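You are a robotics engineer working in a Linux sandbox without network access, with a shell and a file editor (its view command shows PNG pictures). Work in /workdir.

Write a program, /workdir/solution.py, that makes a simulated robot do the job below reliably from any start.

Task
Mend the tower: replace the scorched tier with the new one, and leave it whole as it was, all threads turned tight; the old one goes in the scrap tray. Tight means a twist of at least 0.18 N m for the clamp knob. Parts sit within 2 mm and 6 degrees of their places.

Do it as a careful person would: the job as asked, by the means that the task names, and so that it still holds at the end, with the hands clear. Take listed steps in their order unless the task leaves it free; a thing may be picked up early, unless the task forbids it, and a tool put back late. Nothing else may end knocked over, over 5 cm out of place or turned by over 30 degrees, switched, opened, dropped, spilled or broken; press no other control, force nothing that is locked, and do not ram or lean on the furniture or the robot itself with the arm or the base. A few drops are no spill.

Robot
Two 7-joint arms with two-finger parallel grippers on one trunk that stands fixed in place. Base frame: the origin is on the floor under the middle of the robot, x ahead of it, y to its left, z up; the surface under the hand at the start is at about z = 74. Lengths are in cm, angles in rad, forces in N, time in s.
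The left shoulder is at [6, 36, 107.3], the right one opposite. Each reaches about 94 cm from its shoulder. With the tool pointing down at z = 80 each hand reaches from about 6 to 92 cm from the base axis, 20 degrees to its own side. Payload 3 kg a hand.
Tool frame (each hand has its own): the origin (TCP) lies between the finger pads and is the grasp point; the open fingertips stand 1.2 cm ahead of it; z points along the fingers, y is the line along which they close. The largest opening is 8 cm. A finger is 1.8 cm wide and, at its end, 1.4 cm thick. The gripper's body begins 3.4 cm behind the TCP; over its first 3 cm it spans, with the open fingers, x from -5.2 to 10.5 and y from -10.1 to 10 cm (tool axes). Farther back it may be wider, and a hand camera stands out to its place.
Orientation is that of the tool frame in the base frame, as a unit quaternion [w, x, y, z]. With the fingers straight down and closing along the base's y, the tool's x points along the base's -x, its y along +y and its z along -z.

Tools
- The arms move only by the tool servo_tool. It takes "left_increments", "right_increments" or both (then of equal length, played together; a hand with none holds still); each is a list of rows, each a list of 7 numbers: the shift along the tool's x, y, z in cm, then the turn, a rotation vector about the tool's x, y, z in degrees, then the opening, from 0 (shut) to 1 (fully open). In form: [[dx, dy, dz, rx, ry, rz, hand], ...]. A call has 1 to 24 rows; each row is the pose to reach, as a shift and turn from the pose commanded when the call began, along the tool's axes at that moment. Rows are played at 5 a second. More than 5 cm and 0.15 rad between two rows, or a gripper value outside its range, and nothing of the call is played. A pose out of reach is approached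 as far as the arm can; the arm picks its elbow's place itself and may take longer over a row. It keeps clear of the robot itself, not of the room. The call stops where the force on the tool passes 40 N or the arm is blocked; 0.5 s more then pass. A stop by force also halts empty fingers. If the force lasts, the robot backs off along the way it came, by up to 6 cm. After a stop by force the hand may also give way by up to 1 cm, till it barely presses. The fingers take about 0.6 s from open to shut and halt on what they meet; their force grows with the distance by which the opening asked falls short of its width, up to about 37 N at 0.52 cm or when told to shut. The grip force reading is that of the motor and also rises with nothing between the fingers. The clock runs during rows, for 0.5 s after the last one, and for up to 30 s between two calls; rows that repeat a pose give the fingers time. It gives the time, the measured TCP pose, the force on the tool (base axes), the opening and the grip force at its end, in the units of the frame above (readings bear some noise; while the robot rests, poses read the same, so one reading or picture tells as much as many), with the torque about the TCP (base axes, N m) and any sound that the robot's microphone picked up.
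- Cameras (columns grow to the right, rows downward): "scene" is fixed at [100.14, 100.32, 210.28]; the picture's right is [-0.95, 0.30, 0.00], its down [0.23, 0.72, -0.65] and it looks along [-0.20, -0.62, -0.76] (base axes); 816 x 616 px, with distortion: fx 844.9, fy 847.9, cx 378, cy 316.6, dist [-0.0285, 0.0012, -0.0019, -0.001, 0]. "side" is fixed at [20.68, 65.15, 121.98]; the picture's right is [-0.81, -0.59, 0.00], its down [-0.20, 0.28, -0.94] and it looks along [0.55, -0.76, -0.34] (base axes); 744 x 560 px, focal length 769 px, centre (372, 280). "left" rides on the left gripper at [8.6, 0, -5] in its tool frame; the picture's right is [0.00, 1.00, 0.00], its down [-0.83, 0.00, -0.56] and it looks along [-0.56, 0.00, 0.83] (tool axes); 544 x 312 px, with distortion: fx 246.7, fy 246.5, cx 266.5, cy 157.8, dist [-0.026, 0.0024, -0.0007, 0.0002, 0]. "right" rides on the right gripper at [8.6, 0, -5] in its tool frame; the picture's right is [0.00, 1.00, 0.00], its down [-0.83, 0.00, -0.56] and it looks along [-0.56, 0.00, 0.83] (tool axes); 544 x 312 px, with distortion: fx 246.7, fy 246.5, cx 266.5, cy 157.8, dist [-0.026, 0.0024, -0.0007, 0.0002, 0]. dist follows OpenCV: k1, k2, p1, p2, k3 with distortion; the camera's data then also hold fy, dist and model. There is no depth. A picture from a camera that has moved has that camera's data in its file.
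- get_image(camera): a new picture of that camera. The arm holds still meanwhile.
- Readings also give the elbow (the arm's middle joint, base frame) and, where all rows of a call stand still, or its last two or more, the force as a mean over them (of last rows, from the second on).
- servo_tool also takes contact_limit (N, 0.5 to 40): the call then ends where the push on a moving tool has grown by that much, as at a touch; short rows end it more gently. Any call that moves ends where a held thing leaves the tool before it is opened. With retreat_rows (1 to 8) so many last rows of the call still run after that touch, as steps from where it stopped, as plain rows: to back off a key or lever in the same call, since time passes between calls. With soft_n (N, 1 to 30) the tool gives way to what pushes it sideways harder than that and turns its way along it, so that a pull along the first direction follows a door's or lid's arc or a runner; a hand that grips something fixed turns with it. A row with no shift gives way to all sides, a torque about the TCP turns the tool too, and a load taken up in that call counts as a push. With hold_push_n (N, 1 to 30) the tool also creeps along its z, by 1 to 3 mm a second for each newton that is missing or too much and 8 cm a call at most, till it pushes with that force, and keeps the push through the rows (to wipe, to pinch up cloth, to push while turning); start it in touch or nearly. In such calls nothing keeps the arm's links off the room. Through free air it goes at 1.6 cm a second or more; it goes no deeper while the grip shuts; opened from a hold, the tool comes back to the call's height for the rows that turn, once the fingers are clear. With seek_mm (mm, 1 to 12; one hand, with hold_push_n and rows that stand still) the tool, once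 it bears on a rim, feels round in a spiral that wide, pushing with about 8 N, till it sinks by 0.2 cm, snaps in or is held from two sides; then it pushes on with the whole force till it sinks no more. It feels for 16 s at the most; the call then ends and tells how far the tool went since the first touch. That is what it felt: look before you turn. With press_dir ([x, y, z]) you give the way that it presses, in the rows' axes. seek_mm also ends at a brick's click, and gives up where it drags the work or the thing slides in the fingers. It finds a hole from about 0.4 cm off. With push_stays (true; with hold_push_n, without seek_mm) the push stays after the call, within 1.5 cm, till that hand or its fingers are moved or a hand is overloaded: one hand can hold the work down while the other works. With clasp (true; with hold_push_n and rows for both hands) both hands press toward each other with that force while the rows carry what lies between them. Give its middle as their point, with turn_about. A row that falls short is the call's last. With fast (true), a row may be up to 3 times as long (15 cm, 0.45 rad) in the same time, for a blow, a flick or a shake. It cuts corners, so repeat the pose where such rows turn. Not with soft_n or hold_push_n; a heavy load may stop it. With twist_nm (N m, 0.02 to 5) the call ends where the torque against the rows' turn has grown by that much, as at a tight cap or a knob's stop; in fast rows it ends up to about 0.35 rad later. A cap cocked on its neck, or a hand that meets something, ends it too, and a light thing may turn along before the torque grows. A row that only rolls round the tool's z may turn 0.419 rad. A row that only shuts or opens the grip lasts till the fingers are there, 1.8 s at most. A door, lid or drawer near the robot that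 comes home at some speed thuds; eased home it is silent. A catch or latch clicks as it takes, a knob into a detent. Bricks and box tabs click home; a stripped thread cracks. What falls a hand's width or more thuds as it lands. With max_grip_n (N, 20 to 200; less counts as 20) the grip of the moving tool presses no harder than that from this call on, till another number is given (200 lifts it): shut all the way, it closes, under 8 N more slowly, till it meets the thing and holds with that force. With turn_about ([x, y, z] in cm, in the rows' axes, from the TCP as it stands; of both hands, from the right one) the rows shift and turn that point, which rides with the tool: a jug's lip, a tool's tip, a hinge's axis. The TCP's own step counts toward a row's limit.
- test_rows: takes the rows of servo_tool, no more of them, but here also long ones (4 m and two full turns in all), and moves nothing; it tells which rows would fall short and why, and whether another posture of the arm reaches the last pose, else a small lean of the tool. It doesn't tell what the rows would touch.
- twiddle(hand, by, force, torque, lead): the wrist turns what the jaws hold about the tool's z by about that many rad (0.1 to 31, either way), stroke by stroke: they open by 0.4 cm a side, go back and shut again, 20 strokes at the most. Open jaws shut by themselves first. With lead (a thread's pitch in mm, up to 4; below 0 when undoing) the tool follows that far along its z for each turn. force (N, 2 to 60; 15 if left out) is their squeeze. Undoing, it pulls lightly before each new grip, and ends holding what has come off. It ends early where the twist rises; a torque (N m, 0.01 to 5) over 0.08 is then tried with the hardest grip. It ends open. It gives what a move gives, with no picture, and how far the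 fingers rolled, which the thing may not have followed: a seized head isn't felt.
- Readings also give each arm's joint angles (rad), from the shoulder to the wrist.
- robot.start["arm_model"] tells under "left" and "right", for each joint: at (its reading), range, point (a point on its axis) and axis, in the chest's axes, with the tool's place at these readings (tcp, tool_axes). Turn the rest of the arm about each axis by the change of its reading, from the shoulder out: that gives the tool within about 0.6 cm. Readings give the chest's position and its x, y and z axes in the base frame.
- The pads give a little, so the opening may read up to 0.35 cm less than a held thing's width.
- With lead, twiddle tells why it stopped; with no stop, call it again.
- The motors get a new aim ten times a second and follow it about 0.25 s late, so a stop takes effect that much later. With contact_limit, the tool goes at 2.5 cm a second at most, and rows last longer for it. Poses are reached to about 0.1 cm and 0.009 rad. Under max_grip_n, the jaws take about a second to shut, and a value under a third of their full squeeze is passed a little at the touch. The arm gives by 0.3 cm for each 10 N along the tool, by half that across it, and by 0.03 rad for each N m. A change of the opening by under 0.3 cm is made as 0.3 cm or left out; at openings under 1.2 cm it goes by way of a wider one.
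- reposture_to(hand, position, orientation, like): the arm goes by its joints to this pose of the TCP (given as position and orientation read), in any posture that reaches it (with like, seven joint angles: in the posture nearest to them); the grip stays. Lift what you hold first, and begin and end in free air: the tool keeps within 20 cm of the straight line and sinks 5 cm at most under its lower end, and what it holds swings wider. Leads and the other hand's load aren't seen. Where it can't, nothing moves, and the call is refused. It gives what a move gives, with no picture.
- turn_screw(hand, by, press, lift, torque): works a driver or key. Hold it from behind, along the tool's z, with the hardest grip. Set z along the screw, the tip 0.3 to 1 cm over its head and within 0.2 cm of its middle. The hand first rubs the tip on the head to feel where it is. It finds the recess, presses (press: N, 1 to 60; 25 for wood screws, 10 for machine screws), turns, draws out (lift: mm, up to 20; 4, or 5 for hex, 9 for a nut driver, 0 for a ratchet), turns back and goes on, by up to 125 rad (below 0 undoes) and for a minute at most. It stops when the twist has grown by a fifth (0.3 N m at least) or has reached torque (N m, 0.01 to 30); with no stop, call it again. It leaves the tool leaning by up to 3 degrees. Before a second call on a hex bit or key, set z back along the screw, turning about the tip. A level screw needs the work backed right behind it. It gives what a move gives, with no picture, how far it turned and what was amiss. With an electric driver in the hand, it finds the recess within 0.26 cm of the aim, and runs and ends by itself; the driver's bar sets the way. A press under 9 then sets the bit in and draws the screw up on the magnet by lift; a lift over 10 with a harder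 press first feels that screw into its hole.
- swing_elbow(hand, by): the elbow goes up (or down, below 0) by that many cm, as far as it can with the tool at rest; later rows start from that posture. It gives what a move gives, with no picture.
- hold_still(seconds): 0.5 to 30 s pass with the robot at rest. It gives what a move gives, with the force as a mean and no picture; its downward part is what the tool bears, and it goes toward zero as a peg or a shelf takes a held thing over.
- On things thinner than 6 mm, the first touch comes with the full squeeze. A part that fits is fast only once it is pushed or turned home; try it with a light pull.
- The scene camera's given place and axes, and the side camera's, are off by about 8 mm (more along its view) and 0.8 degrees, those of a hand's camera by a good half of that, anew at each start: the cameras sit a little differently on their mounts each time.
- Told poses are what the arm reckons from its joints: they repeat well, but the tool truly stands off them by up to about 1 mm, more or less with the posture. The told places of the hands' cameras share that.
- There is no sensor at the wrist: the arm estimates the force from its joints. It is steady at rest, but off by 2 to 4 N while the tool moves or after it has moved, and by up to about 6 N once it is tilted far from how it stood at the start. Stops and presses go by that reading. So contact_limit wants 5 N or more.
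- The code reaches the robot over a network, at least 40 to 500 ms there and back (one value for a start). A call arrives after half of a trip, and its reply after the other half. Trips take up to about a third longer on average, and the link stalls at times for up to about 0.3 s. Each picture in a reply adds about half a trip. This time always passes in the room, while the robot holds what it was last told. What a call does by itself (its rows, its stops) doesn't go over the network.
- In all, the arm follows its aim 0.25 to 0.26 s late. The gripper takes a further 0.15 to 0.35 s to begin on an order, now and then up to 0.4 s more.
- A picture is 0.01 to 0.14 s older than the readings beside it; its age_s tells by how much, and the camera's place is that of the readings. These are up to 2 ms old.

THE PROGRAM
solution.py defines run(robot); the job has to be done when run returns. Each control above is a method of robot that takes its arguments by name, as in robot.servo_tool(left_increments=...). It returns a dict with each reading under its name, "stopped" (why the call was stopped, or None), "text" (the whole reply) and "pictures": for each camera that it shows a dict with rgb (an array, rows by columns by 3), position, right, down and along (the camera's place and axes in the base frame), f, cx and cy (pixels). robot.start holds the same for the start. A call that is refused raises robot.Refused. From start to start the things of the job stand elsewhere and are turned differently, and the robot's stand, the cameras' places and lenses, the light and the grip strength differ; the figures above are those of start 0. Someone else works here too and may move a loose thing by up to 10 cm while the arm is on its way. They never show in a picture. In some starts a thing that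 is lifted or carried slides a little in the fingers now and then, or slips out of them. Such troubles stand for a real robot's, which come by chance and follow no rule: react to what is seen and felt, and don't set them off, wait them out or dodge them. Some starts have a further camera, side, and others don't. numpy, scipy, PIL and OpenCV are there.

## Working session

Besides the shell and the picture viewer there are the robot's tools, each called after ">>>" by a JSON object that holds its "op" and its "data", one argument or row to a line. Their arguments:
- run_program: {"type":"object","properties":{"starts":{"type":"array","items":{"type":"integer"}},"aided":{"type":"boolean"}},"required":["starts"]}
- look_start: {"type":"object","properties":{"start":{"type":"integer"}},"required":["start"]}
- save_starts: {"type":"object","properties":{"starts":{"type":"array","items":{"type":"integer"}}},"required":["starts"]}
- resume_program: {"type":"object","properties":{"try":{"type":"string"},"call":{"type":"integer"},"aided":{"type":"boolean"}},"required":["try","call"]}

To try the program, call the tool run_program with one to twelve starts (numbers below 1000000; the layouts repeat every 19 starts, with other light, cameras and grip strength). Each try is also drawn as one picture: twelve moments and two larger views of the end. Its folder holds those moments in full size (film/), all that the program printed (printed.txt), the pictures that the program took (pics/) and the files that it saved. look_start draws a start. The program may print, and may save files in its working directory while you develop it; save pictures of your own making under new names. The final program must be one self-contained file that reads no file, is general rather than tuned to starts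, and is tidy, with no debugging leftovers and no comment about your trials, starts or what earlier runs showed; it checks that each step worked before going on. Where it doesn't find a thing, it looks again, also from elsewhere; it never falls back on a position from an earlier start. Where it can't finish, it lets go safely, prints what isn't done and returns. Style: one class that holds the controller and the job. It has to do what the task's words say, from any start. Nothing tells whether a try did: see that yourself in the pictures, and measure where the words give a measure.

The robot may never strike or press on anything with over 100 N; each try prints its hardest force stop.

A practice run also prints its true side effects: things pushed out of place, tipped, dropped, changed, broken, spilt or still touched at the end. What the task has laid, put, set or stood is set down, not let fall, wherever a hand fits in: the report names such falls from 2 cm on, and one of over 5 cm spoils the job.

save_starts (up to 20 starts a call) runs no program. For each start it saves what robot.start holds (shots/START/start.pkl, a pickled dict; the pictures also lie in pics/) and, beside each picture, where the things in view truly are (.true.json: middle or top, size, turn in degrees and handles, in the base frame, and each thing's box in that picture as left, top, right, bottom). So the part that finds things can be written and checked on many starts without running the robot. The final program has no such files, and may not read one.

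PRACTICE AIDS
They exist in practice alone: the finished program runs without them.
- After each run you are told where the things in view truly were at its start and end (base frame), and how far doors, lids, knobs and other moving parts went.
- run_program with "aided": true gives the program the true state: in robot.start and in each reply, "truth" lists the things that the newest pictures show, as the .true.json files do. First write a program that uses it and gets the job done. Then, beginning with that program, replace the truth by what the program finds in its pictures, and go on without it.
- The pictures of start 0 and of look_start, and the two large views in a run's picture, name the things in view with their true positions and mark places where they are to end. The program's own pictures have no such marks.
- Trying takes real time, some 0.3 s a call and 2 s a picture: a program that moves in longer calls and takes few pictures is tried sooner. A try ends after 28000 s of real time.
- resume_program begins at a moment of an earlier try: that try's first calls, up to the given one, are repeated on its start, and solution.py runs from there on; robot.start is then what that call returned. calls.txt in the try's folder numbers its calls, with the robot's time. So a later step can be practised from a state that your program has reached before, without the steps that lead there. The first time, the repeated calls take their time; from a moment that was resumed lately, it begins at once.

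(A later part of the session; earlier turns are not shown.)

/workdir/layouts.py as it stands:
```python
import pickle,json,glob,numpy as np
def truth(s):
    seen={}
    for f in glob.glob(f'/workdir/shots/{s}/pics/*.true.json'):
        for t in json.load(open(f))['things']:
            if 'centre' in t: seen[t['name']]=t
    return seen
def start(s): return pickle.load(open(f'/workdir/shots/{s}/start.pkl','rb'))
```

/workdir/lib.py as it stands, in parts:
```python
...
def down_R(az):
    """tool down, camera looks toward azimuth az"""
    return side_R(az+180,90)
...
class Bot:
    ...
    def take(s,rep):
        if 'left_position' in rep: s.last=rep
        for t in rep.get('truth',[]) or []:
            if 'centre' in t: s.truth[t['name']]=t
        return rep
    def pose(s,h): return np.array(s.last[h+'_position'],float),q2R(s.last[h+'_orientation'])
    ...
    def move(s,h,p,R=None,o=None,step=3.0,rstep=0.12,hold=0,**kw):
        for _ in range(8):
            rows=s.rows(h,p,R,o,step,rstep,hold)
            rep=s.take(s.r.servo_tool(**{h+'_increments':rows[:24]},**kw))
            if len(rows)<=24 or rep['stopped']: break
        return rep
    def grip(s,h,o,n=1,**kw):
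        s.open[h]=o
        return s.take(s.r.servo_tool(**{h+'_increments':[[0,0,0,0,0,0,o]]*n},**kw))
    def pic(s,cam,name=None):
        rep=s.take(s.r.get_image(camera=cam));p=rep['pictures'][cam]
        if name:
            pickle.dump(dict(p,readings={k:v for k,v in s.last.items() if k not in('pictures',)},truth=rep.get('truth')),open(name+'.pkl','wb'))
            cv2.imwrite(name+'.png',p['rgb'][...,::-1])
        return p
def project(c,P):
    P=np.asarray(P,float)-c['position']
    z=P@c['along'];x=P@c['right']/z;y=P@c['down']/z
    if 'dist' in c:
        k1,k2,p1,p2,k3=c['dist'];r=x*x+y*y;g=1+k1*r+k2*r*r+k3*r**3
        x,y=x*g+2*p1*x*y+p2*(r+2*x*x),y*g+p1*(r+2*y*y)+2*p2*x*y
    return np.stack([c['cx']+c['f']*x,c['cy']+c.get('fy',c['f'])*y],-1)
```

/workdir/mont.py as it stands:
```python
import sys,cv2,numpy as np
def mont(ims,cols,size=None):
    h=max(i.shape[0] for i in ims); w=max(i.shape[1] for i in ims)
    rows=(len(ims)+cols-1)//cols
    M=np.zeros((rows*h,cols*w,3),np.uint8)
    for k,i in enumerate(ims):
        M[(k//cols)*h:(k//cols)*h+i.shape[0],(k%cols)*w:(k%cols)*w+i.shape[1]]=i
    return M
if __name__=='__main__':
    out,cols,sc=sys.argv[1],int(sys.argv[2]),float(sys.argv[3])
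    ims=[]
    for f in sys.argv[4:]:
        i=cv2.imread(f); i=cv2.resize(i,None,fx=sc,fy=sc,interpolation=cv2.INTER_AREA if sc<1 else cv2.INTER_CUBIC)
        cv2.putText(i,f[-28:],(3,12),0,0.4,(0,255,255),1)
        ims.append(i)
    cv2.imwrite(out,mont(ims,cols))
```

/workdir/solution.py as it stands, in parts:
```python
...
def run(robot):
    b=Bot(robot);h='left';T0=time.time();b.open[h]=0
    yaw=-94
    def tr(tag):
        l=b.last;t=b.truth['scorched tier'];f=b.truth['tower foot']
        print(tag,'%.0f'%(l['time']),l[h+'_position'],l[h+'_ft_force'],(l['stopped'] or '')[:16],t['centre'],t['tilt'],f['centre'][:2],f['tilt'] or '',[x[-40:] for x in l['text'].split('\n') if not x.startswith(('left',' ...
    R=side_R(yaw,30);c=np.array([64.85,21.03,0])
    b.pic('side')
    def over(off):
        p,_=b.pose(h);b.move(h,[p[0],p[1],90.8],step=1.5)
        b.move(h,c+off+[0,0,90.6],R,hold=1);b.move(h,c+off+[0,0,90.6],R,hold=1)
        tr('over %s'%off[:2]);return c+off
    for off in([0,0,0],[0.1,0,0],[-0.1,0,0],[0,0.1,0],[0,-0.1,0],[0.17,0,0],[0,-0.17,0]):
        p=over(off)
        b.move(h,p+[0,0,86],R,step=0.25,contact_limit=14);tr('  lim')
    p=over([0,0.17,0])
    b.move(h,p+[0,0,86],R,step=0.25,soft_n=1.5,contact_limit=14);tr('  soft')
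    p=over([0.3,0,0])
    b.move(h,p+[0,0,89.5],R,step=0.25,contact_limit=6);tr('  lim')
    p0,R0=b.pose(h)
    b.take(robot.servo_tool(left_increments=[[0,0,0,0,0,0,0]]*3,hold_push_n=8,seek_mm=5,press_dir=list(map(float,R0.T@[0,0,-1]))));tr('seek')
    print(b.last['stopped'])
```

>>> {"op": "resume_program", "data": {
  "try": "009_start8",
  "call": 68,
  "aided": true
}}

```text
start 8: the program ran to its end; ended at 225 s after 38 calls; force stops 0; side effects: tw burnt is still touched; picture: runs/011_start8/film.png
truly, at the start (base frame, cm): tower foot middle [64.8, 20.1, 81.0], turned -94.0 degrees; new tier middle [64.0, -4.8, 76.0], turned -19.0 degrees; socket tier middle [64.8, 20.1, 81.6], turned -94.0 degrees; charger tier middle [64.8, 20.1, 84.6], turned -94.0 degrees; tower lid middle [64.8, 20.1, 86.2], turned -94.0 degrees; clamp knob middle [64.8, 20.1, 88.1], turned -94.0 degrees; scorched tier middle [64.8, 20.1, 78.0], turned -94.0 degrees; scrap tray top [79.5, -16.0, 74.4], turned -90.0 degrees; scrap tray middle [79.5, -16.0, 75.2], turned -90.0 degrees
truly, at the end (base frame, cm): tower foot middle [64.8, 20.1, 81.0], turned -94.0 degrees; new tier middle [64.0, -4.8, 76.0], turned -19.0 degrees; socket tier middle [46.0, 30.1, 76.0], turned -94.0 degrees; charger tier middle [46.0, 30.1, 79.0], turned -94.0 degrees; tower lid middle [46.0, 30.1, 80.6], turned -95.0 degrees; clamp knob middle [38.0, 8.1, 75.2], turned 24.0 degrees; scorched tier middle [64.9, 20.2, 88.3], turned -94.0 degrees; scrap tray top [79.5, -16.0, 74.4], turned -90.0 degrees; tower leaflet middle [94.6, 17.3, 87.3], turned -90.0 degrees; scrap tray middle [79.5, -16.0, 75.2], turned -90.0 degrees
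over [0, 0] 162 [64.87, 21.02, 90.63] [-2.2, -0.5, -2.6]  [64.8, 20.1, 90.0] 0 [64.8, 20.1]  
  lim 167 [64.79, 21.07, 85.95] [-2.3, -0.3, 1.2]  [64.7, 20.2, 85.3] 0 [64.8, 20.1]  
over [0.1, 0] 170 [64.98, 21.05, 90.62] [-3.0, 1.3, 0.1]  [64.9, 20.1, 90.0] 0 [64.8, 20.1]  
  lim 173 [64.94, 21.03, 89.0] [-2.8, 1.2, 0.6] stopped in row 1 [64.9, 20.1, 88.3] 0 [64.8, 20.1]  
over [-0.1, 0] 177 [64.69, 21.04, 90.55] [-0.5, 1.0, 0.0]  [64.6, 20.1, 89.9] 0 [64.8, 20.1]  
  lim 181 [64.77, 21.01, 85.99] [-2.7, 1.0, 0.2]  [64.7, 20.1, 85.4] 0 [64.8, 20.1]  
over [0, 0.1] 185 [64.85, 21.11, 90.57] [-1.9, 0.9, -1.1]  [64.8, 20.2, 89.9] 0 [64.8, 20.1]  
  lim 190 [64.87, 21.13, 86.01] [-1.5, 0.5, 1.1]  [64.8, 20.2, 85.3] 0 [64.8, 20.1]  
over [0, -0.1] 194 [64.92, 20.95, 90.61] [-1.5, 1.2, -0.9]  [64.8, 20.0, 90.0] 0 [64.8, 20.1]  
  lim 196 [64.9, 20.98, 89.0] [-2.1, 0.3, 1.3] stopped in row 1 [64.8, 20.1, 88.3] 0 [64.8, 20.1]  
over [0.17, 0] 200 [65.03, 21.07, 90.61] [-1.1, -0.8, -2.4]  [65.0, 20.1, 89.9] 0 [64.8, 20.1]  
  lim 203 [64.96, 21.06, 88.99] [-3.2, 2.6, 0.7] stopped in row 1 [64.9, 20.1, 88.3] 0 [64.8, 20.1]  
over [0, -0.17] 206 [64.88, 20.85, 90.51] [-1.3, 0.0, -0.1]  [64.8, 19.9, 89.9] 0 [64.8, 20.1]  
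  lim 209 [64.85, 20.92, 89.01] [-2.2, 1.1, 1.0] stopped in row 1 [64.8, 20.0, 88.3] 0 [64.8, 20.1]  
over [0, 0.17] 212 [64.87, 21.16, 90.59] [-2.9, -0.3, -0.6]  [64.8, 20.2, 89.9] 0 [64.8, 20.1]  
  soft 215 [64.87, 21.17, 88.99] [-3.6, -0.4, 1.6] stopped in row 1 [64.8, 20.2, 88.3] 0 [64.8, 20.1]  
over [0.3, 0] 219 [65.13, 21.06, 90.65] [-2.7, 0.8, -1.6]  [65.1, 20.1, 90.0] 0 [64.8, 20.1]  
  lim 220 [65.1, 21.02, 90.08] [-1.1, -0.2, 1.0] stopped in row 5 [65.0, 20.1, 89.4] 1 [64.8, 20.1]  
seek 225 [64.93, 21.12, 89.0] [-2.2, 0.6, 1.7] stopped in row 3 [64.9, 20.2, 88.3] 1 [64.8, 20.1]  ['ce the first touch: [-0.17, 0.07, -1.11]']
stopped in row 3 (left hand): it sank and bears again, or is held from two sides; the commanded pose is now the measured one
```

```bash
cd /workdir; python3 - <<'E'
s=open('solution.py').read()
i=s.index('    for off in([0,0,0]')
s=s[:i]+'''    c=np.array([64.77,21.09,0])
    for k,off in enumerate(([0.17,0,0],[-0.12,-0.12,0],[0,0.17,0],[0.17,0,0],[-0.12,-0.12,0],[0,0.17,0],[0,-0.25,0])):
        p=over(off)
        r=b.move(h,p+[0,0,88.2],R,step=0.3,contact_limit=8);tr('  lim')
        if not r['stopped']: continue
        p0,R0=b.pose(h);dn=list(map(float,R0.T@[0,0,-1]))
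        if k<3:
            b.take(robot.servo_tool(left_increments=[[0,0,0,0,0,0,0]]*3,hold_push_n=8,seek_mm=2,press_dir=dn));tr('  seek')
            print(b.last['stopped'])
        else:
            rows=[[*map(float,R0.T@[r*np.cos(a),r*np.sin(a),0]),0,0,0,0] for r,a in zip(np.r_[np.linspace(0.08,0.25,13),0.1,0],np.arange(15)*1.1)]
            b.take(robot.servo_tool(left_increments=rows,hold_push_n=6,press_dir=dn));tr('  wig')
'''
open('solution.py','w').write(s)
E
```

```text
(no output)
```

>>> {"op": "resume_program", "data": {
  "try": "009_start8",
  "call": 68,
  "aided": true
}}

```text
start 8: the program ran to its end; ended at 248 s after 36 calls; force stops 0; side effects: tw burnt is still touched; picture: runs/012_start8/film.png
truly, at the start (base frame, cm): tower foot middle [64.8, 20.1, 81.0], turned -94.0 degrees; new tier middle [64.0, -4.8, 76.0], turned -19.0 degrees; socket tier middle [64.8, 20.1, 81.6], turned -94.0 degrees; charger tier middle [64.8, 20.1, 84.6], turned -94.0 degrees; tower lid middle [64.8, 20.1, 86.2], turned -94.0 degrees; clamp knob middle [64.8, 20.1, 88.1], turned -94.0 degrees; scorched tier middle [64.8, 20.1, 78.0], turned -94.0 degrees; scrap tray top [79.5, -16.0, 74.4], turned -90.0 degrees; scrap tray middle [79.5, -16.0, 75.2], turned -90.0 degrees
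truly, at the end (base frame, cm): tower foot middle [64.8, 20.1, 81.0], turned -94.0 degrees; new tier middle [64.0, -4.8, 76.0], turned -19.0 degrees; socket tier middle [46.0, 30.1, 76.0], turned -94.0 degrees; charger tier middle [46.0, 30.1, 79.0], turned -94.0 degrees; tower lid middle [46.0, 30.1, 80.6], turned -95.0 degrees; clamp knob middle [38.0, 8.1, 75.2], turned 24.0 degrees; scorched tier middle [64.7, 20.0, 88.3], turned -94.0 degrees; scrap tray top [79.5, -16.0, 74.4], turned -90.0 degrees; tower leaflet middle [94.6, 17.3, 87.3], turned -90.0 degrees; scrap tray middle [79.5, -16.0, 75.2], turned -90.0 degrees
over [0.17, 0] 162 [64.99, 21.02, 90.59] [-2.2, 0.0, -1.5]  [64.9, 20.1, 89.9] 0 [64.8, 20.1]  
  lim 164 [64.91, 21.08, 89.0] [-2.2, 1.7, -0.4] stopped in row 8 [64.9, 20.2, 88.3] 0 [64.8, 20.1]  
  seek 174 [64.78, 21.13, 80.96] [-2.4, 0.9, 0.3]  [64.7, 20.2, 80.3] 0 [64.8, 20.1]  ['nce the first touch: [-0.16, 0.0, -8.01]']
None
over [-0.12, -0.12] 179 [64.63, 21.0, 90.64] [-1.7, 0.7, -0.4]  [64.6, 20.1, 90.0] 0 [64.8, 20.1]  
  lim 181 [64.7, 21.04, 89.0] [-2.4, 1.3, 1.5] stopped in row 9 [64.6, 20.1, 88.3] 0 [64.8, 20.1]  
  seek 192 [64.78, 21.1, 80.97] [-2.0, 1.0, 0.7]  [64.7, 20.2, 80.3] 0 [64.8, 20.1]  ['nce the first touch: [0.08, 0.06, -8.02]']
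None
over [0, 0.17] 197 [64.76, 21.25, 90.6] [-2.4, 0.4, -0.5]  [64.7, 20.3, 89.9] 0 [64.8, 20.1]  
  lim 199 [64.79, 21.33, 90.1] [-1.3, -1.0, 0.9] stopped in row 5 [64.7, 20.4, 89.4] 0 [64.8, 20.1]  
  seek 210 [64.82, 21.11, 82.04] [-0.9, 0.1, -0.1]  [64.7, 20.2, 81.4] 0 [64.8, 20.1]  ['ce the first touch: [0.02, -0.23, -8.06]']
None
over [0.17, 0] 214 [64.94, 21.09, 90.66] [-2.3, 0.7, -1.9]  [64.9, 20.2, 90.0] 1 [64.8, 20.1]  
  lim 217 [64.94, 21.05, 89.01] [-3.2, 0.3, 0.7] stopped in row 9 [64.9, 20.1, 88.3] 0 [64.8, 20.1]  
  wig 220 [64.89, 21.12, 88.01] [-0.7, -0.1, 0.5]  [64.8, 20.2, 87.4] 0 [64.8, 20.1]  
over [-0.12, -0.12] 224 [64.58, 20.94, 90.57] [-1.0, 1.6, -0.5]  [64.5, 20.0, 89.9] 1 [64.8, 20.1]  
  lim 226 [64.72, 20.98, 89.01] [-2.3, -1.0, -1.3] stopped in row 8 [64.7, 20.1, 88.3] 0 [64.8, 20.1]  
  wig 230 [64.73, 21.02, 87.9] [1.2, 0.3, 1.7]  [64.7, 20.1, 87.2] 0 [64.8, 20.1]  
over [0, 0.17] 234 [64.85, 21.29, 90.68] [-2.1, 0.0, -1.5]  [64.8, 20.4, 90.0] 0 [64.8, 20.1]  
  lim 235 [64.82, 21.28, 90.1] [-1.7, -0.3, 0.0] stopped in row 5 [64.8, 20.4, 89.4] 0 [64.8, 20.1]  
  wig 239 [64.82, 21.18, 89.0] [0.5, -0.9, 3.0]  [64.7, 20.2, 88.3] 0 [64.8, 20.1]  
over [0, -0.25] 243 [64.78, 20.85, 90.64] [-1.8, 2.4, -1.8]  [64.7, 19.9, 90.0] 0 [64.8, 20.1]  
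  lim 244 [64.76, 20.89, 90.08] [-1.3, 2.6, 0.4] stopped in row 4 [64.7, 19.9, 89.4] 0 [64.8, 20.1]  
  wig 248 [64.82, 20.92, 88.99] [-1.3, 3.5, 2.3]  [64.7, 20.0, 88.3] 0 [64.8, 20.1]
```

```bash
cd /workdir; cat > solution.py <<'E'
import sys,os
sys.path.insert(0,'/workdir')
from lib import *
def run(robot):
    b=Bot(robot);h='left';T0=time.time();b.open[h]=0.31
    def tr(tag):
        l=b.last;t=b.truth['clamp knob'];f=b.truth['tower foot']
        print(tag,'%.0f'%(l['time']),l[h+'_position'],l[h+'_ft_force'],l[h+'_torque'][2],l[h+'_opening'],l[h+'_joint angles'][6],(l['stopped'] or '')[:80],t['centre'],t['yaw'],t['tilt'],f['centre'][:2],f['yaw'],[x[-60:] for x in l['text'].split('\n') if not x.startswith(('left','right_','chest','time','stopped'))] or '')
    b.pic('side');p,R=b.pose(h)
    b.move(h,p-[0,0,0.8],contact_limit=7);tr('on')
    b.grip(h,0.48);tr('free')
    p,R=b.pose(h);b.move(h,[64.8,20.1,89.65],down_R(70));tr('re')
    A=252;n=11
    for i in range(11):
        dz=0.07
        rows=[[0,0,0,0,0,0,0.31]]+[[0,0,dz*k/n,0,0,A*k/n,0.31] for k in range(1,n+1)]
        rep=b.take(robot.servo_tool(left_increments=rows,twist_nm=0.1));tr('st')
        if rep['stopped']: break
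        rows=[[0,0,0,0,0,0,0.48]]+[[0,0,0,0,0,-A*k/n,0.48] for k in range(1,n+1)]
        rep=b.take(robot.servo_tool(left_increments=rows))
    b.take(robot.twiddle(hand=h,by=6,force=20,lead=1.0,torque=0.25));tr('tw');print(b.last['stopped'])
    b.open[h]=0.6
    p,R=b.pose(h);b.move(h,p+[0,0,6]);b.pic(h,'d0');tr('end')
E
```

```text
(no output)
```

>>> {"op": "resume_program", "data": {
  "try": "009_start8",
  "call": 96,
  "aided": true
}}

```text
start 8: the program ran to its end; ended at 239 s after 10 calls; force stops 0; side effects: tw burnt was dropped, not set down; picture: runs/013_start8/film.png
truly, at the start (base frame, cm): tower foot middle [64.8, 20.1, 81.0], turned -94.0 degrees; new tier middle [64.0, -4.8, 76.0], turned -19.0 degrees; socket tier middle [64.8, 20.1, 81.6], turned -94.0 degrees; charger tier middle [64.8, 20.1, 84.6], turned -94.0 degrees; tower lid middle [64.8, 20.1, 86.2], turned -94.0 degrees; clamp knob middle [64.8, 20.1, 88.1], turned -94.0 degrees; scorched tier middle [64.8, 20.1, 78.0], turned -94.0 degrees; scrap tray top [79.5, -16.0, 74.4], turned -90.0 degrees; scrap tray middle [79.5, -16.0, 75.2], turned -90.0 degrees
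truly, at the end (base frame, cm): tower foot middle [64.8, 20.1, 81.0], turned -94.0 degrees; new tier middle [64.0, -4.8, 76.0], turned -19.0 degrees; socket tier middle [64.8, 20.1, 81.6], turned -94.0 degrees; charger tier middle [64.8, 20.1, 84.6], turned -95.0 degrees; tower lid middle [64.8, 20.1, 86.2], turned -97.0 degrees; clamp knob middle [64.8, 20.1, 88.5], turned 89.0 degrees; scorched tier middle [64.8, 20.1, 78.0], turned -94.0 degrees; scrap tray top [79.5, -16.0, 74.4], turned -90.0 degrees; tower leaflet middle [94.6, 17.3, 87.3], turned -90.0 degrees; scrap tray middle [79.5, -16.0, 75.2], turned -90.0 degrees
on 206 [64.86, 20.1, 89.98] [-0.5, 0.2, -0.2] 0.02 2.91 1.121 stopped in row 1 (left hand): the force on the tool changed by as much as was as [64.8, 20.0, 89.2] 35.0 0 [64.8, 20.1] -94.0 
free 207 [64.86, 20.1, 89.98] [-0.1, 0.0, -0.3] 0.01 3.91 1.121  [64.8, 20.1, 88.7] 34.0 0 [64.8, 20.1] -94.0 
re 208 [64.85, 20.09, 89.64] [0.4, -0.1, 1.4] 0.06 3.91 1.117  [64.8, 20.1, 88.7] 34.0 0 [64.8, 20.1] -94.0 
st 211 [64.79, 20.13, 89.56] [-3.8, 1.6, 0.2] -0.15 2.91 -2.943  [64.8, 20.1, 88.6] 142.0 0 [64.8, 20.1] -94.0 
st 217 [64.71, 20.15, 89.54] [-0.9, -0.9, 0.0] -0.03 2.91 0.023 stopped in row 5 (left hand): the torque grew by the amount asked; the commanded [64.8, 20.1, 88.6] 72.0 0 [64.8, 20.1] -94.0 
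tw 237 [64.78, 20.13, 89.46] [-0.2, 0.5, 0.5] -0.07 4.52 -2.498  [64.8, 20.1, 88.5] 89.0 0 [64.8, 20.1] -94.0 ['fingers rolled: 6.004', 'strokes: 3']
None
end 239 [64.79, 20.13, 95.37] [1.4, 0.4, -1.0] 0.16 4.83 -2.519  [64.8, 20.1, 88.5] 89.0 0 [64.8, 20.1] -94.0
```

```bash
cd /workdir; tail -4 runs/013_start8/calls.txt; python3 - <<'E'
s=open('solution.py').read()
i=s.index("    b.pic('side')")
s=s[:i]+'''    b.pic('side');b.open[h]=0.48;p,R=b.pose(h)
    b.move(h,p,down_R(-45));b.move(h,p,down_R(70));tr('re')
    A=252;n=11
    for i in range(5):
        dz=0.07
        rows=[[0,0,0,0,0,0,0.31]]+[[0,0,dz*k/n,0,0,A*k/n,0.31] for k in range(1,n+1)]
        rep=b.take(robot.servo_tool(left_increments=rows,twist_nm=0.3));tr('st')
        if rep['stopped']: break
        rows=[[0,0,0,0,0,0,0.48]]+[[0,0,0,0,0,-A*k/n,0.48] for k in range(1,n+1)]
        rep=b.take(robot.servo_tool(left_increments=rows))
    for tq in(0.12,0.2,0.3,0.4,0.5,0.7):
        b.take(robot.twiddle(hand=h,by=9 if tq<0.15 else 1.2,force=20,lead=1.0,torque=tq));tr('tw%.2f'%tq);print(b.last['stopped'])
'''
open('solution.py','w').write(s)
E
```

```text
103 217.3 s servo_tool
104 237.4 s twiddle
105 238.6 s servo_tool
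106 238.8 s get_image
```

>>> {"op": "resume_program", "data": {
  "try": "013_start8",
  "call": 104,
  "aided": true
}}

```text
start 8: the program ran to its end; ended at 389 s after 18 calls; force stops 0; side effects: tw burnt was dropped, not set down; picture: runs/014_start8/film.png
truly, at the start (base frame, cm): tower foot middle [64.8, 20.1, 81.0], turned -94.0 degrees; new tier middle [64.0, -4.8, 76.0], turned -19.0 degrees; socket tier middle [64.8, 20.1, 81.6], turned -94.0 degrees; charger tier middle [64.8, 20.1, 84.6], turned -94.0 degrees; tower lid middle [64.8, 20.1, 86.2], turned -94.0 degrees; clamp knob middle [64.8, 20.1, 88.1], turned -94.0 degrees; scorched tier middle [64.8, 20.1, 78.0], turned -94.0 degrees; scrap tray top [79.5, -16.0, 74.4], turned -90.0 degrees; scrap tray middle [79.5, -16.0, 75.2], turned -90.0 degrees
truly, at the end (base frame, cm): tower foot middle [64.8, 20.2, 81.0], turned -94.0 degrees; new tier middle [64.0, -4.8, 76.0], turned -19.0 degrees; socket tier middle [64.8, 20.1, 81.6], turned -94.0 degrees; charger tier middle [64.8, 20.1, 84.6], turned -95.0 degrees; tower lid middle [64.8, 20.1, 86.2], turned -97.0 degrees; clamp knob middle [64.8, 20.2, 88.1], turned -15.0 degrees; scorched tier middle [64.8, 20.1, 78.0], turned -94.0 degrees; scrap tray top [79.5, -16.0, 74.4], turned -90.0 degrees; tower leaflet middle [94.6, 17.3, 87.3], turned -90.0 degrees; scrap tray middle [79.5, -16.0, 75.2], turned -90.0 degrees; clamp ring middle [78.5, 58.8, 75.0], turned -90.0 degrees
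re 246 [64.81, 20.14, 89.44] [-0.9, 0.0, -0.9] -0.07 3.83 1.304  [64.8, 20.1, 88.5] 89.0 0 [64.8, 20.1] -94.0 
st 250 [64.76, 20.15, 89.36] [-0.2, 1.0, 0.5] -0.1 2.91 -2.815  [64.8, 20.1, 88.5] -163.0 0 [64.8, 20.1] -94.0 
st 258 [64.77, 20.15, 89.29] [-0.5, 0.3, -0.6] -0.11 2.91 -2.803  [64.8, 20.1, 88.4] -55.0 0 [64.8, 20.1] -94.0 
st 266 [64.73, 20.15, 89.24] [-3.3, 0.7, 0.2] 0.08 2.91 -2.806  [64.8, 20.1, 88.3] 53.0 0 [64.8, 20.1] -94.0 
st 273 [64.78, 20.17, 89.17] [-3.5, 1.5, -1.0] -0.12 2.91 -2.819  [64.8, 20.1, 88.3] 160.0 0 [64.8, 20.1] -94.0 
st 280 [64.74, 20.12, 89.07] [-0.1, 0.5, 0.5] -0.05 2.91 -1.684 stopped in row 10 (left hand): the torque grew by the amount asked; the commande [64.8, 20.1, 88.2] -23.0 0 [64.8, 20.1] -94.0 
tw0.12 317 [64.76, 20.15, 89.04] [0.6, -1.5, -0.7] 0.02 4.51 -0.745 the twist at the wrist rose to the torque asked for [64.8, 20.2, 88.1] 30.0 0 [64.8, 20.2] -94.0 ['fingers rolled: 5.306', 'strokes: 5']
the twist at the wrist rose to the torque asked for
tw0.20 331 [64.76, 20.15, 89.03] [-0.2, -0.4, 0.2] -0.06 4.52 -1.073 the twist at the wrist rose to the torque asked for [64.8, 20.2, 88.1] 9.0 0 [64.8, 20.2] -94.0 ['fingers rolled: 0.297', 'strokes: 2']
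the twist at the wrist rose to the torque asked for
tw0.30 346 [64.75, 20.13, 89.03] [-0.6, -0.4, 0.3] -0.21 4.52 -1.491 the twist at the wrist rose to the torque asked for [64.8, 20.2, 88.1] -7.0 0 [64.8, 20.2] -94.0 ['fingers rolled: 0.297', 'strokes: 2']
the twist at the wrist rose to the torque asked for
tw0.40 356 [64.75, 20.16, 89.05] [-0.9, 0.5, -0.3] -0.05 4.52 -2.559  [64.8, 20.2, 88.1] -10.0 0 [64.8, 20.2] -94.0 ['fingers rolled: 1.204', 'strokes: 2']
None
tw0.50 373 [64.79, 20.15, 89.02] [0.4, -0.3, -1.3] -0.08 4.52 -2.686  [64.8, 20.2, 88.1] -13.0 0 [64.8, 20.2] -94.0 ['fingers rolled: 1.204', 'strokes: 2']
None
tw0.70 389 [64.77, 20.15, 89.07] [0.6, 0.8, -0.7] -0.08 4.52 -2.81  [64.8, 20.2, 88.1] -15.0 0 [64.8, 20.2] -94.0 ['fingers rolled: 1.204', 'strokes: 2']
None
```

```bash
cd /workdir; cat > ortho.py <<'E'
from lib import *
def ortho(f,O,U,V,ur,vr,s=60):
    c=pickle.load(open(f,'rb'))
    u,v=np.meshgrid(np.arange(ur[0]*s,ur[1]*s)/s,np.arange(vr[0]*s,vr[1]*s)/s)
    P=np.array(O)+u[...,None]*U+v[...,None]*V
    uv=project(c,P).astype(np.float32)
    im=cv2.remap(c['rgb'][...,::-1],uv[...,0],uv[...,1],cv2.INTER_CUBIC)
    im=(255*(im/255.)**0.7).astype(np.uint8)
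    for k in range(int(ur[0]),int(ur[1])+1):
        for j in range(int(vr[0]),int(vr[1])+1):
            cv2.drawMarker(im,(int((k-ur[0])*s),int((j-vr[0])*s)),(0,0,255) if k==0 and j==0 else (255,255,0),0,8)
    return im
a=np.radians(-94);X=np.array([np.cos(a),np.sin(a),0]);Y=np.array([-np.sin(a),np.cos(a),0]);Z=np.array([0,0,1.])
C=np.array([64.78,20.13,0])
ims=[ortho('runs/008_start8/a3.pkl',C-2.7*X+76*Z,-Y,-Z,(-4,4),(-12,1)),
np.vstack([ortho('runs/008_start8/b0.pkl',C+80.1*Z,-Y,-X,(-4,4),(-3,3.5)),ortho('runs/008_start8/a4.pkl',C+86.9*Z,-Y,-X,(-4,4),(-3.5,3))]),
ortho('runs/009_start8/b6.pkl',C+75.5*Z,-Y,-X,(-7,7),(-7,6))]
cv2.imwrite('v/a.png',np.hstack(ims))
E
python3 ortho.py
```

```text
(no output)
```

View /workdir/v/a.png

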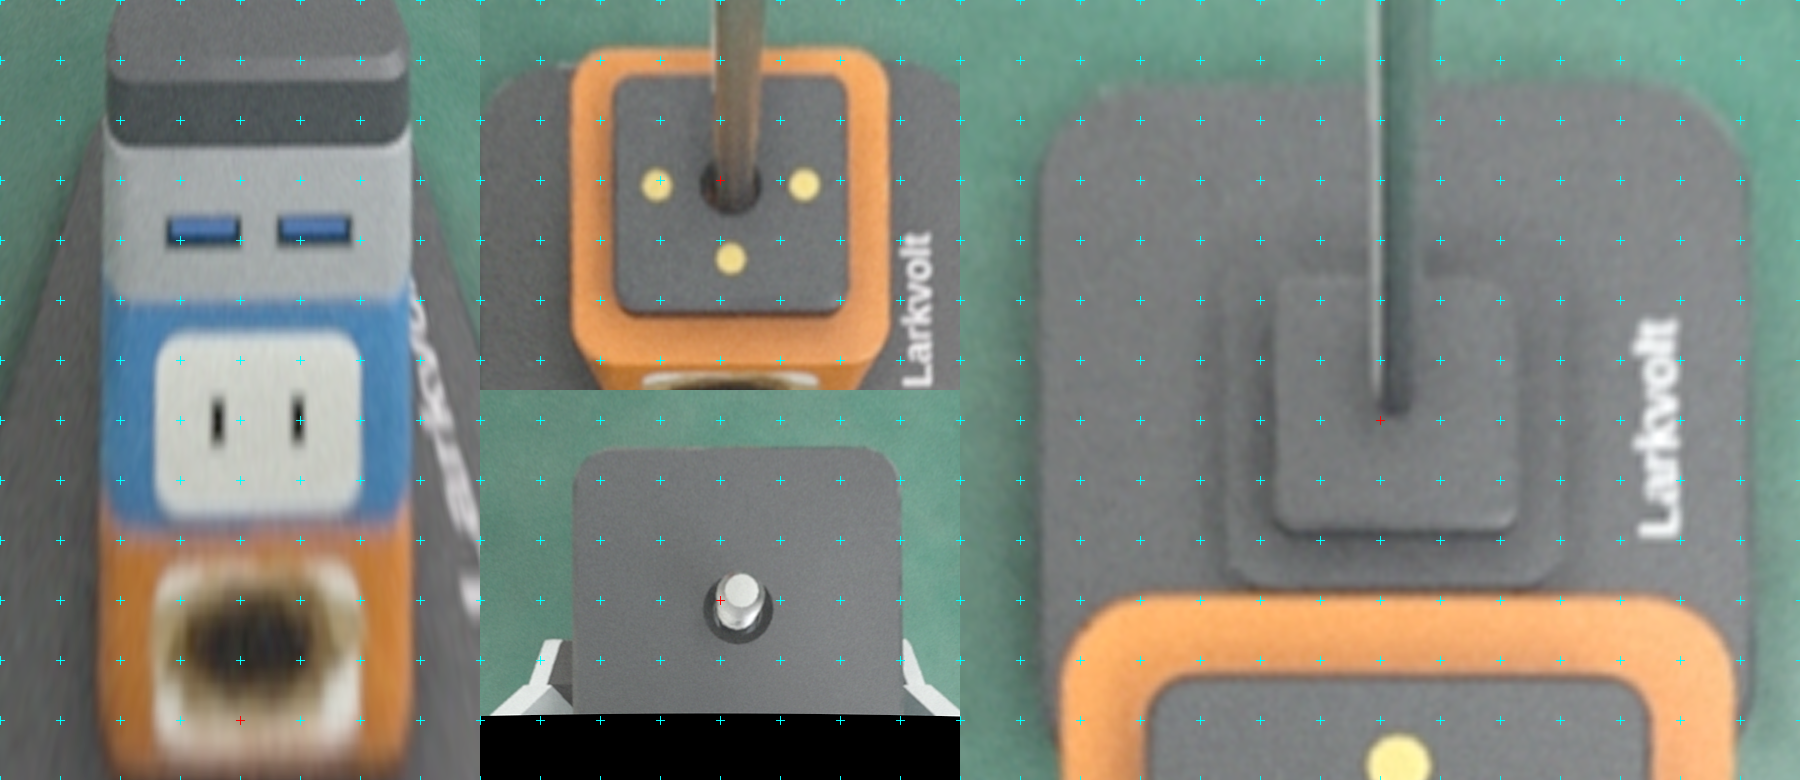

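```bash
mkdir -p /workdir/src; cd /workdir
cat > src/a_geom.py <<'E'
"""Mend the socket tower: swap the scorched tier for the new one and clamp the tower again.

Lengths are in cm. A hand's stance is (x, y, z, heading, pitch), the angles in degrees: the
fingers point along the heading, pitched down from level, and close along a level line.
"""
from functools import lru_cache
from itertools import product
from types import SimpleNamespace

import cv2
import numpy as np
from scipy import ndimage
from scipy.spatial import ConvexHull
from scipy.spatial.transform import Rotation

TABLE = 74.0
UP = np.array([0.0, 0.0, 1.0])

# How far each part raises the one that sits on it.
RISE = {"foot": 2.0, "scorched": 3.6, "new": 3.6, "socket": 3.6, "charger": 2.4, "lid": 1.3,
        "knob": 2.4, "tray": 2.4}
ROD_TIP = 14.0
BOSS = 0.5

MAT, ORANGE, BLUE, GREY, DARK, WHITE, GOLD, BLACK, RED, BURNT, UNKNOWN = range(11)

D = dict(half=2.7, rad=0.8, ch=0.1, boss=1.95, bossr=0.45, dot=1.25, dotr=0.25, hole=0.52, pw=1.75, ph=1.45, pz=1.8,
         pr=0.45, usb=0.95, usbw=0.62, usbh=0.27, usbz=1.15, lch=0.2, lhole=0.55, fr=1.6, ft=1.5, fch=0.3, fh=6.0,
         neck=0.95, neckh=1.2, head=1.47, kch=0.2, trayr=1.4, trayb=0.5)


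def frame(position=(0, 0, 0), turn=(0, 0, 0)):
    """A 4 x 4 pose from a position and a rotation vector in degrees."""
    pose = np.eye(4)
    pose[:3, :3] = Rotation.from_rotvec(turn, degrees=True).as_matrix()
    pose[:3, 3] = position
    return pose


def apply(pose, points):
    return points @ pose[:3, :3].T + pose[:3, 3]


def unit(vectors):
    return vectors / np.maximum(np.linalg.norm(vectors, axis=-1, keepdims=True), 1e-9)


def outline(half, radius, z=0.0):
    """The corners of a level, rounded rectangle."""
    angles = (np.arange(4)[:, None] + np.linspace(0, 1, 5)) * np.pi / 2
    centres = np.array([[1, 1], [-1, 1], [-1, -1], [1, -1]]) * (np.asarray(half) - radius)
    xy = centres[:, None] + radius * np.stack([np.cos(angles), np.sin(angles)], -1)
    return np.c_[xy.reshape(-1, 2), np.full(20, z)]


def prism(half, radius, low, high, chamfer=0.0):
    return np.r_[outline(half, radius, low), outline(half, radius, high - chamfer),
                 outline(np.asarray(half) - chamfer, radius - chamfer, high)]


def box(xs, ys, zs):
    return np.array(list(product(xs, ys, zs)), float)


def shapes_of(name):
    """A part's convex solids (corners, paint) and flat marks (pose, half size, radius, paint)."""
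    rise, sides = RISE[name], [frame(turn=90 * k * UP) for k in range(4)]
    if name == "tray":
        return [(np.r_[outline((7.5 - D['trayb'], 6 - D['trayb']), D['trayr'] - D['trayb']), outline((7.5, 6), D['trayr'], rise)], RED)], []
    if name == "knob":
        return [(prism(D['neck'], D['neck'], 0, D['neckh']), WHITE), (prism(D['head'], D['head'], D['neckh'], rise, D['kch']), WHITE)], []
    if name == "lid":
        return [(prism(D['half'], D['rad'], 0, rise, D['lch']), DARK)], [(frame(rise * UP), D['lhole'], D['lhole'], BLACK)]
    boss = (prism(D['boss'], D['bossr'], rise, rise + BOSS), DARK)
    if name == "foot":
        return [(prism(D['fh'], D['fr'], 0, D['ft'], D['fch']), DARK), (prism(2.7, 0.8, D['ft'], rise), DARK), boss,
                (prism(0.3, 0.3, rise, ROD_TIP), UNKNOWN)], []
    top = frame((rise + BOSS) * UP)
    marks = [(top, D['hole'], D['hole'], BLACK)]
    for side in sides:
        face = side @ frame((D['half'], 0, 0), (0, 90, 0))
        marks.append((side @ top @ frame((D['dot'], 0, 0)), D['dotr'], D['dotr'], GOLD))
        if name == "charger":
            marks += [(face @ frame((-D['usbz'], y, 0)), (D['usbh'], D['usbw']), 0.05, BLUE) for y in (-D['usb'], D['usb'])]
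        else:
            marks.append((face @ frame((-D['pz'], 0, 0)), (D['ph'], D['pw']), D['pr'], BURNT if name == "scorched" else WHITE))
    paint = {"socket": BLUE, "charger": GREY}.get(name, ORANGE)
    return [(prism(D['half'], D['rad'], 0, rise, D['ch']), paint), boss], marks


def spread(start, end, spacing):
    """Points spread evenly along a line, none at its ends."""
    count = max(1, round(np.linalg.norm(end - start) / spacing))
    return start + (np.arange(count)[:, None] + 0.5) / count * (end - start)


def make_model(solids, marks=()):
    """What the eye needs of a shape: its faces' planes, points on its edges and on its skin."""
    model = SimpleNamespace(solids=[], marks=[], corners=np.vstack([c for c, _ in solids]))
    edges, triangles, normals, owners = [], [], [], []

    def add_edge(start, end, left, right):
        if np.linalg.norm(end - start) > 1e-6:
            edges.extend(np.r_[p, unit(end - start), left, right] for p in spread(start, end, 0.35))

    for corners, paint in solids:
        hull = ConvexHull(corners)
        centre = (corners.min(0) + corners.max(0)) / 2
        model.solids.append((np.unique(hull.equations.round(5), axis=0), paint, centre,
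                             np.linalg.norm(corners - centre, axis=1).max()))
        for i, (simplex, neighbours) in enumerate(zip(hull.simplices, hull.neighbors)):
            triangles.append(corners[simplex])
            normals.append(hull.equations[i, :3])
            owners.append(paint)
            for k, j in enumerate(neighbours):
                if j > i and hull.equations[i, :3] @ hull.equations[j, :3] < 0.999:
                    add_edge(*corners[np.delete(simplex, k)], *hull.equations[[i, j], :3])
    for pose, half, radius, paint in marks:
        model.marks.append((np.linalg.inv(pose), np.asarray(half) - radius, radius, paint))
        rim = apply(pose, outline(half, radius))
        for start, end in zip(rim, np.roll(rim, 1, 0)):
            add_edge(start, end, pose[:3, 2], -pose[:3, 2])
    model.edges = np.array(edges)

    rng, triangles = np.random.default_rng(0), np.array(triangles)
    area = np.linalg.norm(np.cross(*(triangles[:, 1:] - triangles[:, :1]).transpose(1, 0, 2)), axis=1)
    picks = rng.choice(len(area), 1200, p=area / area.sum())
    points = np.einsum("nk,nkd->nd", rng.dirichlet(np.ones(3), len(picks)), triangles[picks])
    normals, paints = np.array(normals)[picks], paint_marks(model, points, np.array(owners)[picks])
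    bare = paints != UNKNOWN
    for planes, *_ in model.solids:
        bare &= ((points + 0.05 * normals) @ planes[:, :3].T + planes[:, 3]).max(1) > 0
    model.skin = points[bare], normals[bare], paints[bare]
    model.centre = (model.corners.min(0) + model.corners.max(0)) / 2
    model.radius = np.linalg.norm(model.corners - model.centre, axis=1).max()
    return model


def paint_marks(model, points, paints):
    for inverse, core, radius, paint in model.marks:
        local = apply(inverse, points)
        outside = np.linalg.norm(np.maximum(np.abs(local[:, :2]) - core, 0), axis=1)
        paints = np.where((np.abs(local[:, 2]) < 0.02) & (outside < radius), paint, paints)
    return paints


@lru_cache(maxsize=None)
def model_of(parts):
    """The model of these parts, stacked from the bottom up."""
    solids, marks, level = [], [], 0.0
    for name in parts:
        own_solids, own_marks = shapes_of(name)
        solids += [(corners + level * UP, paint) for corners, paint in own_solids]
        marks += [(frame(level * UP) @ pose, *rest) for pose, *rest in own_marks]
        level += RISE[name]
    return make_model(solids, marks)


@lru_cache(maxsize=None)
def finger_model():
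    """The finger on the tool's +y side, with its pad at y = 0."""
    shank = np.r_[box((-1.1, 1.1), (0.5, 1.6), [-0.3]), box((-1.2, 1.2), (0.6, 2.9), [-3.4])]
    return make_model([(box((-1.0, 1.0), (0.0, 1.55), (-0.8, 1.3)), UNKNOWN), (shank, UNKNOWN)])


def cast(scene, origin, rays):
    """How far each ray goes among the (model, pose) pairs, and the paint that it meets."""
    depths, paints = np.full(len(rays), np.inf), np.full(len(rays), MAT)
    for model, pose in scene:
        start, ways = apply(np.linalg.inv(pose), origin), rays @ pose[:3, :3]
        met = np.zeros(len(rays), bool)
        for planes, paint, centre, radius in model.solids:
            near = np.flatnonzero(np.linalg.norm(np.cross(ways, centre - start), axis=1) < radius)
            slope = ways[near] @ planes[:, :3].T + 1e-12
            reach = -(planes[:, :3] @ start + planes[:, 3]) / slope
            enter = np.where(slope < 0, reach, -np.inf).max(1)
            leave = np.where(slope > 0, reach, np.inf).min(1)
            hit = (enter > 0) & (enter < leave) & (enter < depths[near])
            depths[near[hit]], paints[near[hit]], met[near[hit]] = enter[hit], paint, True
        paints[met] = paint_marks(model, start + ways[met] * depths[met, None], paints[met])
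    return depths, paints


def project(view, points):
    """Pixels of points in the base frame; far outside the picture for those behind the lens."""
    local = (points - view.pose[:3, 3]) @ view.pose[:3, :3]
    depth = np.maximum(local[..., 2], 1e-3)
    x, y = np.clip(local[..., 0] / depth, -2, 2), np.clip(local[..., 1] / depth, -2, 2)
    k1, k2, p1, p2, k3 = view.dist
    r = x * x + y * y
    gain = 1 + r * (k1 + r * (k2 + r * k3))
    return view.centre + view.focal * np.stack([x * gain + 2 * p1 * x * y + p2 * (r + 2 * x * x),
                                                y * gain + 2 * p2 * x * y + p1 * (r + 2 * y * y)], -1)


def rays_through(view, pixels):
    flat = cv2.undistortPoints(((pixels - view.centre) / view.focal)[:, None], np.eye(3), view.dist)
    return unit(np.c_[flat[:, 0], np.ones(len(flat))]) @ view.pose[:3, :3].T


def sample(image, pixels):
    """The image at these pixels, a two-dimensional array of them."""
    return cv2.remap(image, pixels.astype(np.float32), None, cv2.INTER_LINEAR,
                     borderMode=cv2.BORDER_REPLICATE)
E
cat > colstat.py <<'E'
exec(open('src/a_geom.py').read())
from layouts import *
np.set_printoptions(precision=2,suppress=True,linewidth=200)
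def mkview(p):
    T=np.eye(4);T[:3,:3]=Rotation.from_matrix(np.c_[p['right'],p['down'],p['along']]).as_matrix();T[:3,3]=p['position']
    return SimpleNamespace(pose=T,dist=np.array(p.get('dist',np.zeros(5)),float),centre=np.array([p['cx'],p['cy']]),focal=np.array([p['f'],p.get('fy',p['f'])]),rgb=p['rgb'])
def tpose(t): return frame([*t['centre'][:2],t['foot_top_z'][0]],t['yaw']*UP)
if __name__=='__main__':
  names='MAT ORANGE BLUE GREY DARK WHITE GOLD BLACK RED BURNT'.split()
  S={k:[] for k in range(10)};raw=[]
  for s in range(38):
    d=start(s);t={**truth(s%19),**truth(s%19+19)}
    scene=[(model_of(('foot','scorched','socket','charger','lid','knob')),tpose(t['tower foot'])),(model_of(('new',)),tpose(t['new tier'])),(model_of(('tray',)),tpose(t['scrap tray']))]
    for cam in('left','right'):
        v=mkview(d['pictures'][cam]);H,W=v.rgb.shape[:2]
        px=np.stack(np.meshgrid(np.arange(W),np.arange(235)),-1).reshape(-1,2).astype(float)
        rays=rays_through(v,px);dep,pt=cast(scene,v.pose[:3,3],rays);pt=pt.reshape(235,W)
        G=v.pose[:3,3]+rays*((74-v.pose[2,3])/rays[:,2])[:,None]
        ok=((G[:,0]>42)&(G[:,0]<76)&(G[:,1]>-38)&(G[:,1]<30)).reshape(235,W)
        im=v.rgb[:235].astype(float)
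        g=(im[...,1]>1.2*im[...,0])&(im[...,1]>im[...,2])
        mat=np.median(im[g],0);raw.append(mat)
        f=np.log(im+10);f=np.stack([f.mean(-1)-np.log(mat+10).mean(),f[...,0]-f[...,1],f[...,2]-f[...,1]],-1)
        for k in range(10):
            m=ndimage.binary_erosion(pt==k,iterations=3)
            if k==0:m&=ok
            if m.sum()>8: S[k].append((np.median(f[m],0),np.log(mat[0]+10)-np.log(mat[1]+10),np.log(mat[2]+10)-np.log(mat[1]+10),1.48*np.median(abs(f[m]-np.median(f[m],0)),0),np.median(im[m],0)))
  print(np.percentile(raw,[0,10,50,90,100],axis=0))
  for k in S:
    if not S[k]: continue
    a=np.array([x[0] for x in S[k]]);b=a-np.array([[0,x[1],x[2]] for x in S[k]])
    print(names[k],len(a),np.median(a,0),a.std(0),'wb',np.median(b,0),b.std(0),'within',np.mean([x[3] for x in S[k]],0),np.median([x[4] for x in S[k]],0))
E
time python3 colstat.py
```

```text
[[ 40.   65.   52. ]
 [ 45.   72.   61.5]
 [ 54.   88.5  74. ]
 [ 75.5 120.5 100.5]
 [ 93.  151.  132. ]]
MAT 76 [-0.01 -0.43 -0.16] [0.04 0.04 0.03] wb [-0.01  0.01  0.  ] [0.04 0.01 0.01] within [0.09 0.05 0.01] [55.  89.5 76. ]
ORANGE 76 [-0.01  0.53 -0.68] [0.18 0.13 0.22] wb [-0.01  0.96 -0.51] [0.18 0.14 0.22] within [0.21 0.09 0.2 ] [130.75  75.    36.  ]
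BLUE 72 [ 0.12 -0.58  0.31] [0.19 0.23 0.13] wb [ 0.12 -0.15  0.49] [0.19 0.23 0.13] within [0.1  0.12 0.06] [ 47.    83.5  119.75]
GREY 71 [ 0.34 -0.05 -0.02] [0.22 0.07 0.05] wb [0.34 0.38 0.15] [0.22 0.07 0.05] within [0.1  0.03 0.03] [101. 110. 108.]
DARK 76 [-0.21 -0.01 -0.02] [0.07 0.04 0.03] wb [-0.21  0.43  0.15] [0.07 0.03 0.01] within [0.15 0.03 0.02] [56. 58. 57.]
WHITE 76 [ 0.71  0.   -0.07] [0.21 0.03 0.04] wb [0.71 0.43 0.1 ] [0.21 0.03 0.03] within [0.21 0.02 0.03] [164.25 164.25 152.5 ]
BLACK 1 [-0.09  0.11 -0.08] [0. 0. 0.] wb [-0.09  0.48  0.12] [0. 0. 0.] within [0.34 0.12 0.06] [68.5 61.  56. ]
RED 76 [-0.    1.03 -0.12] [0.1  0.04 0.03] wb [-0.    1.46  0.04] [0.1  0.04 0.01] within [0.12 0.08 0.02] [155.5  51.   45. ]
BURNT 74 [-0.25  0.22 -0.34] [0.33 0.06 0.09] wb [-0.25  0.66 -0.16] [0.33 0.05 0.08] within [0.59 0.08 0.15] [77.5  59.25 33.25]
real	0m10.864s
user	0m19.970s
sys	0m0.761s
```

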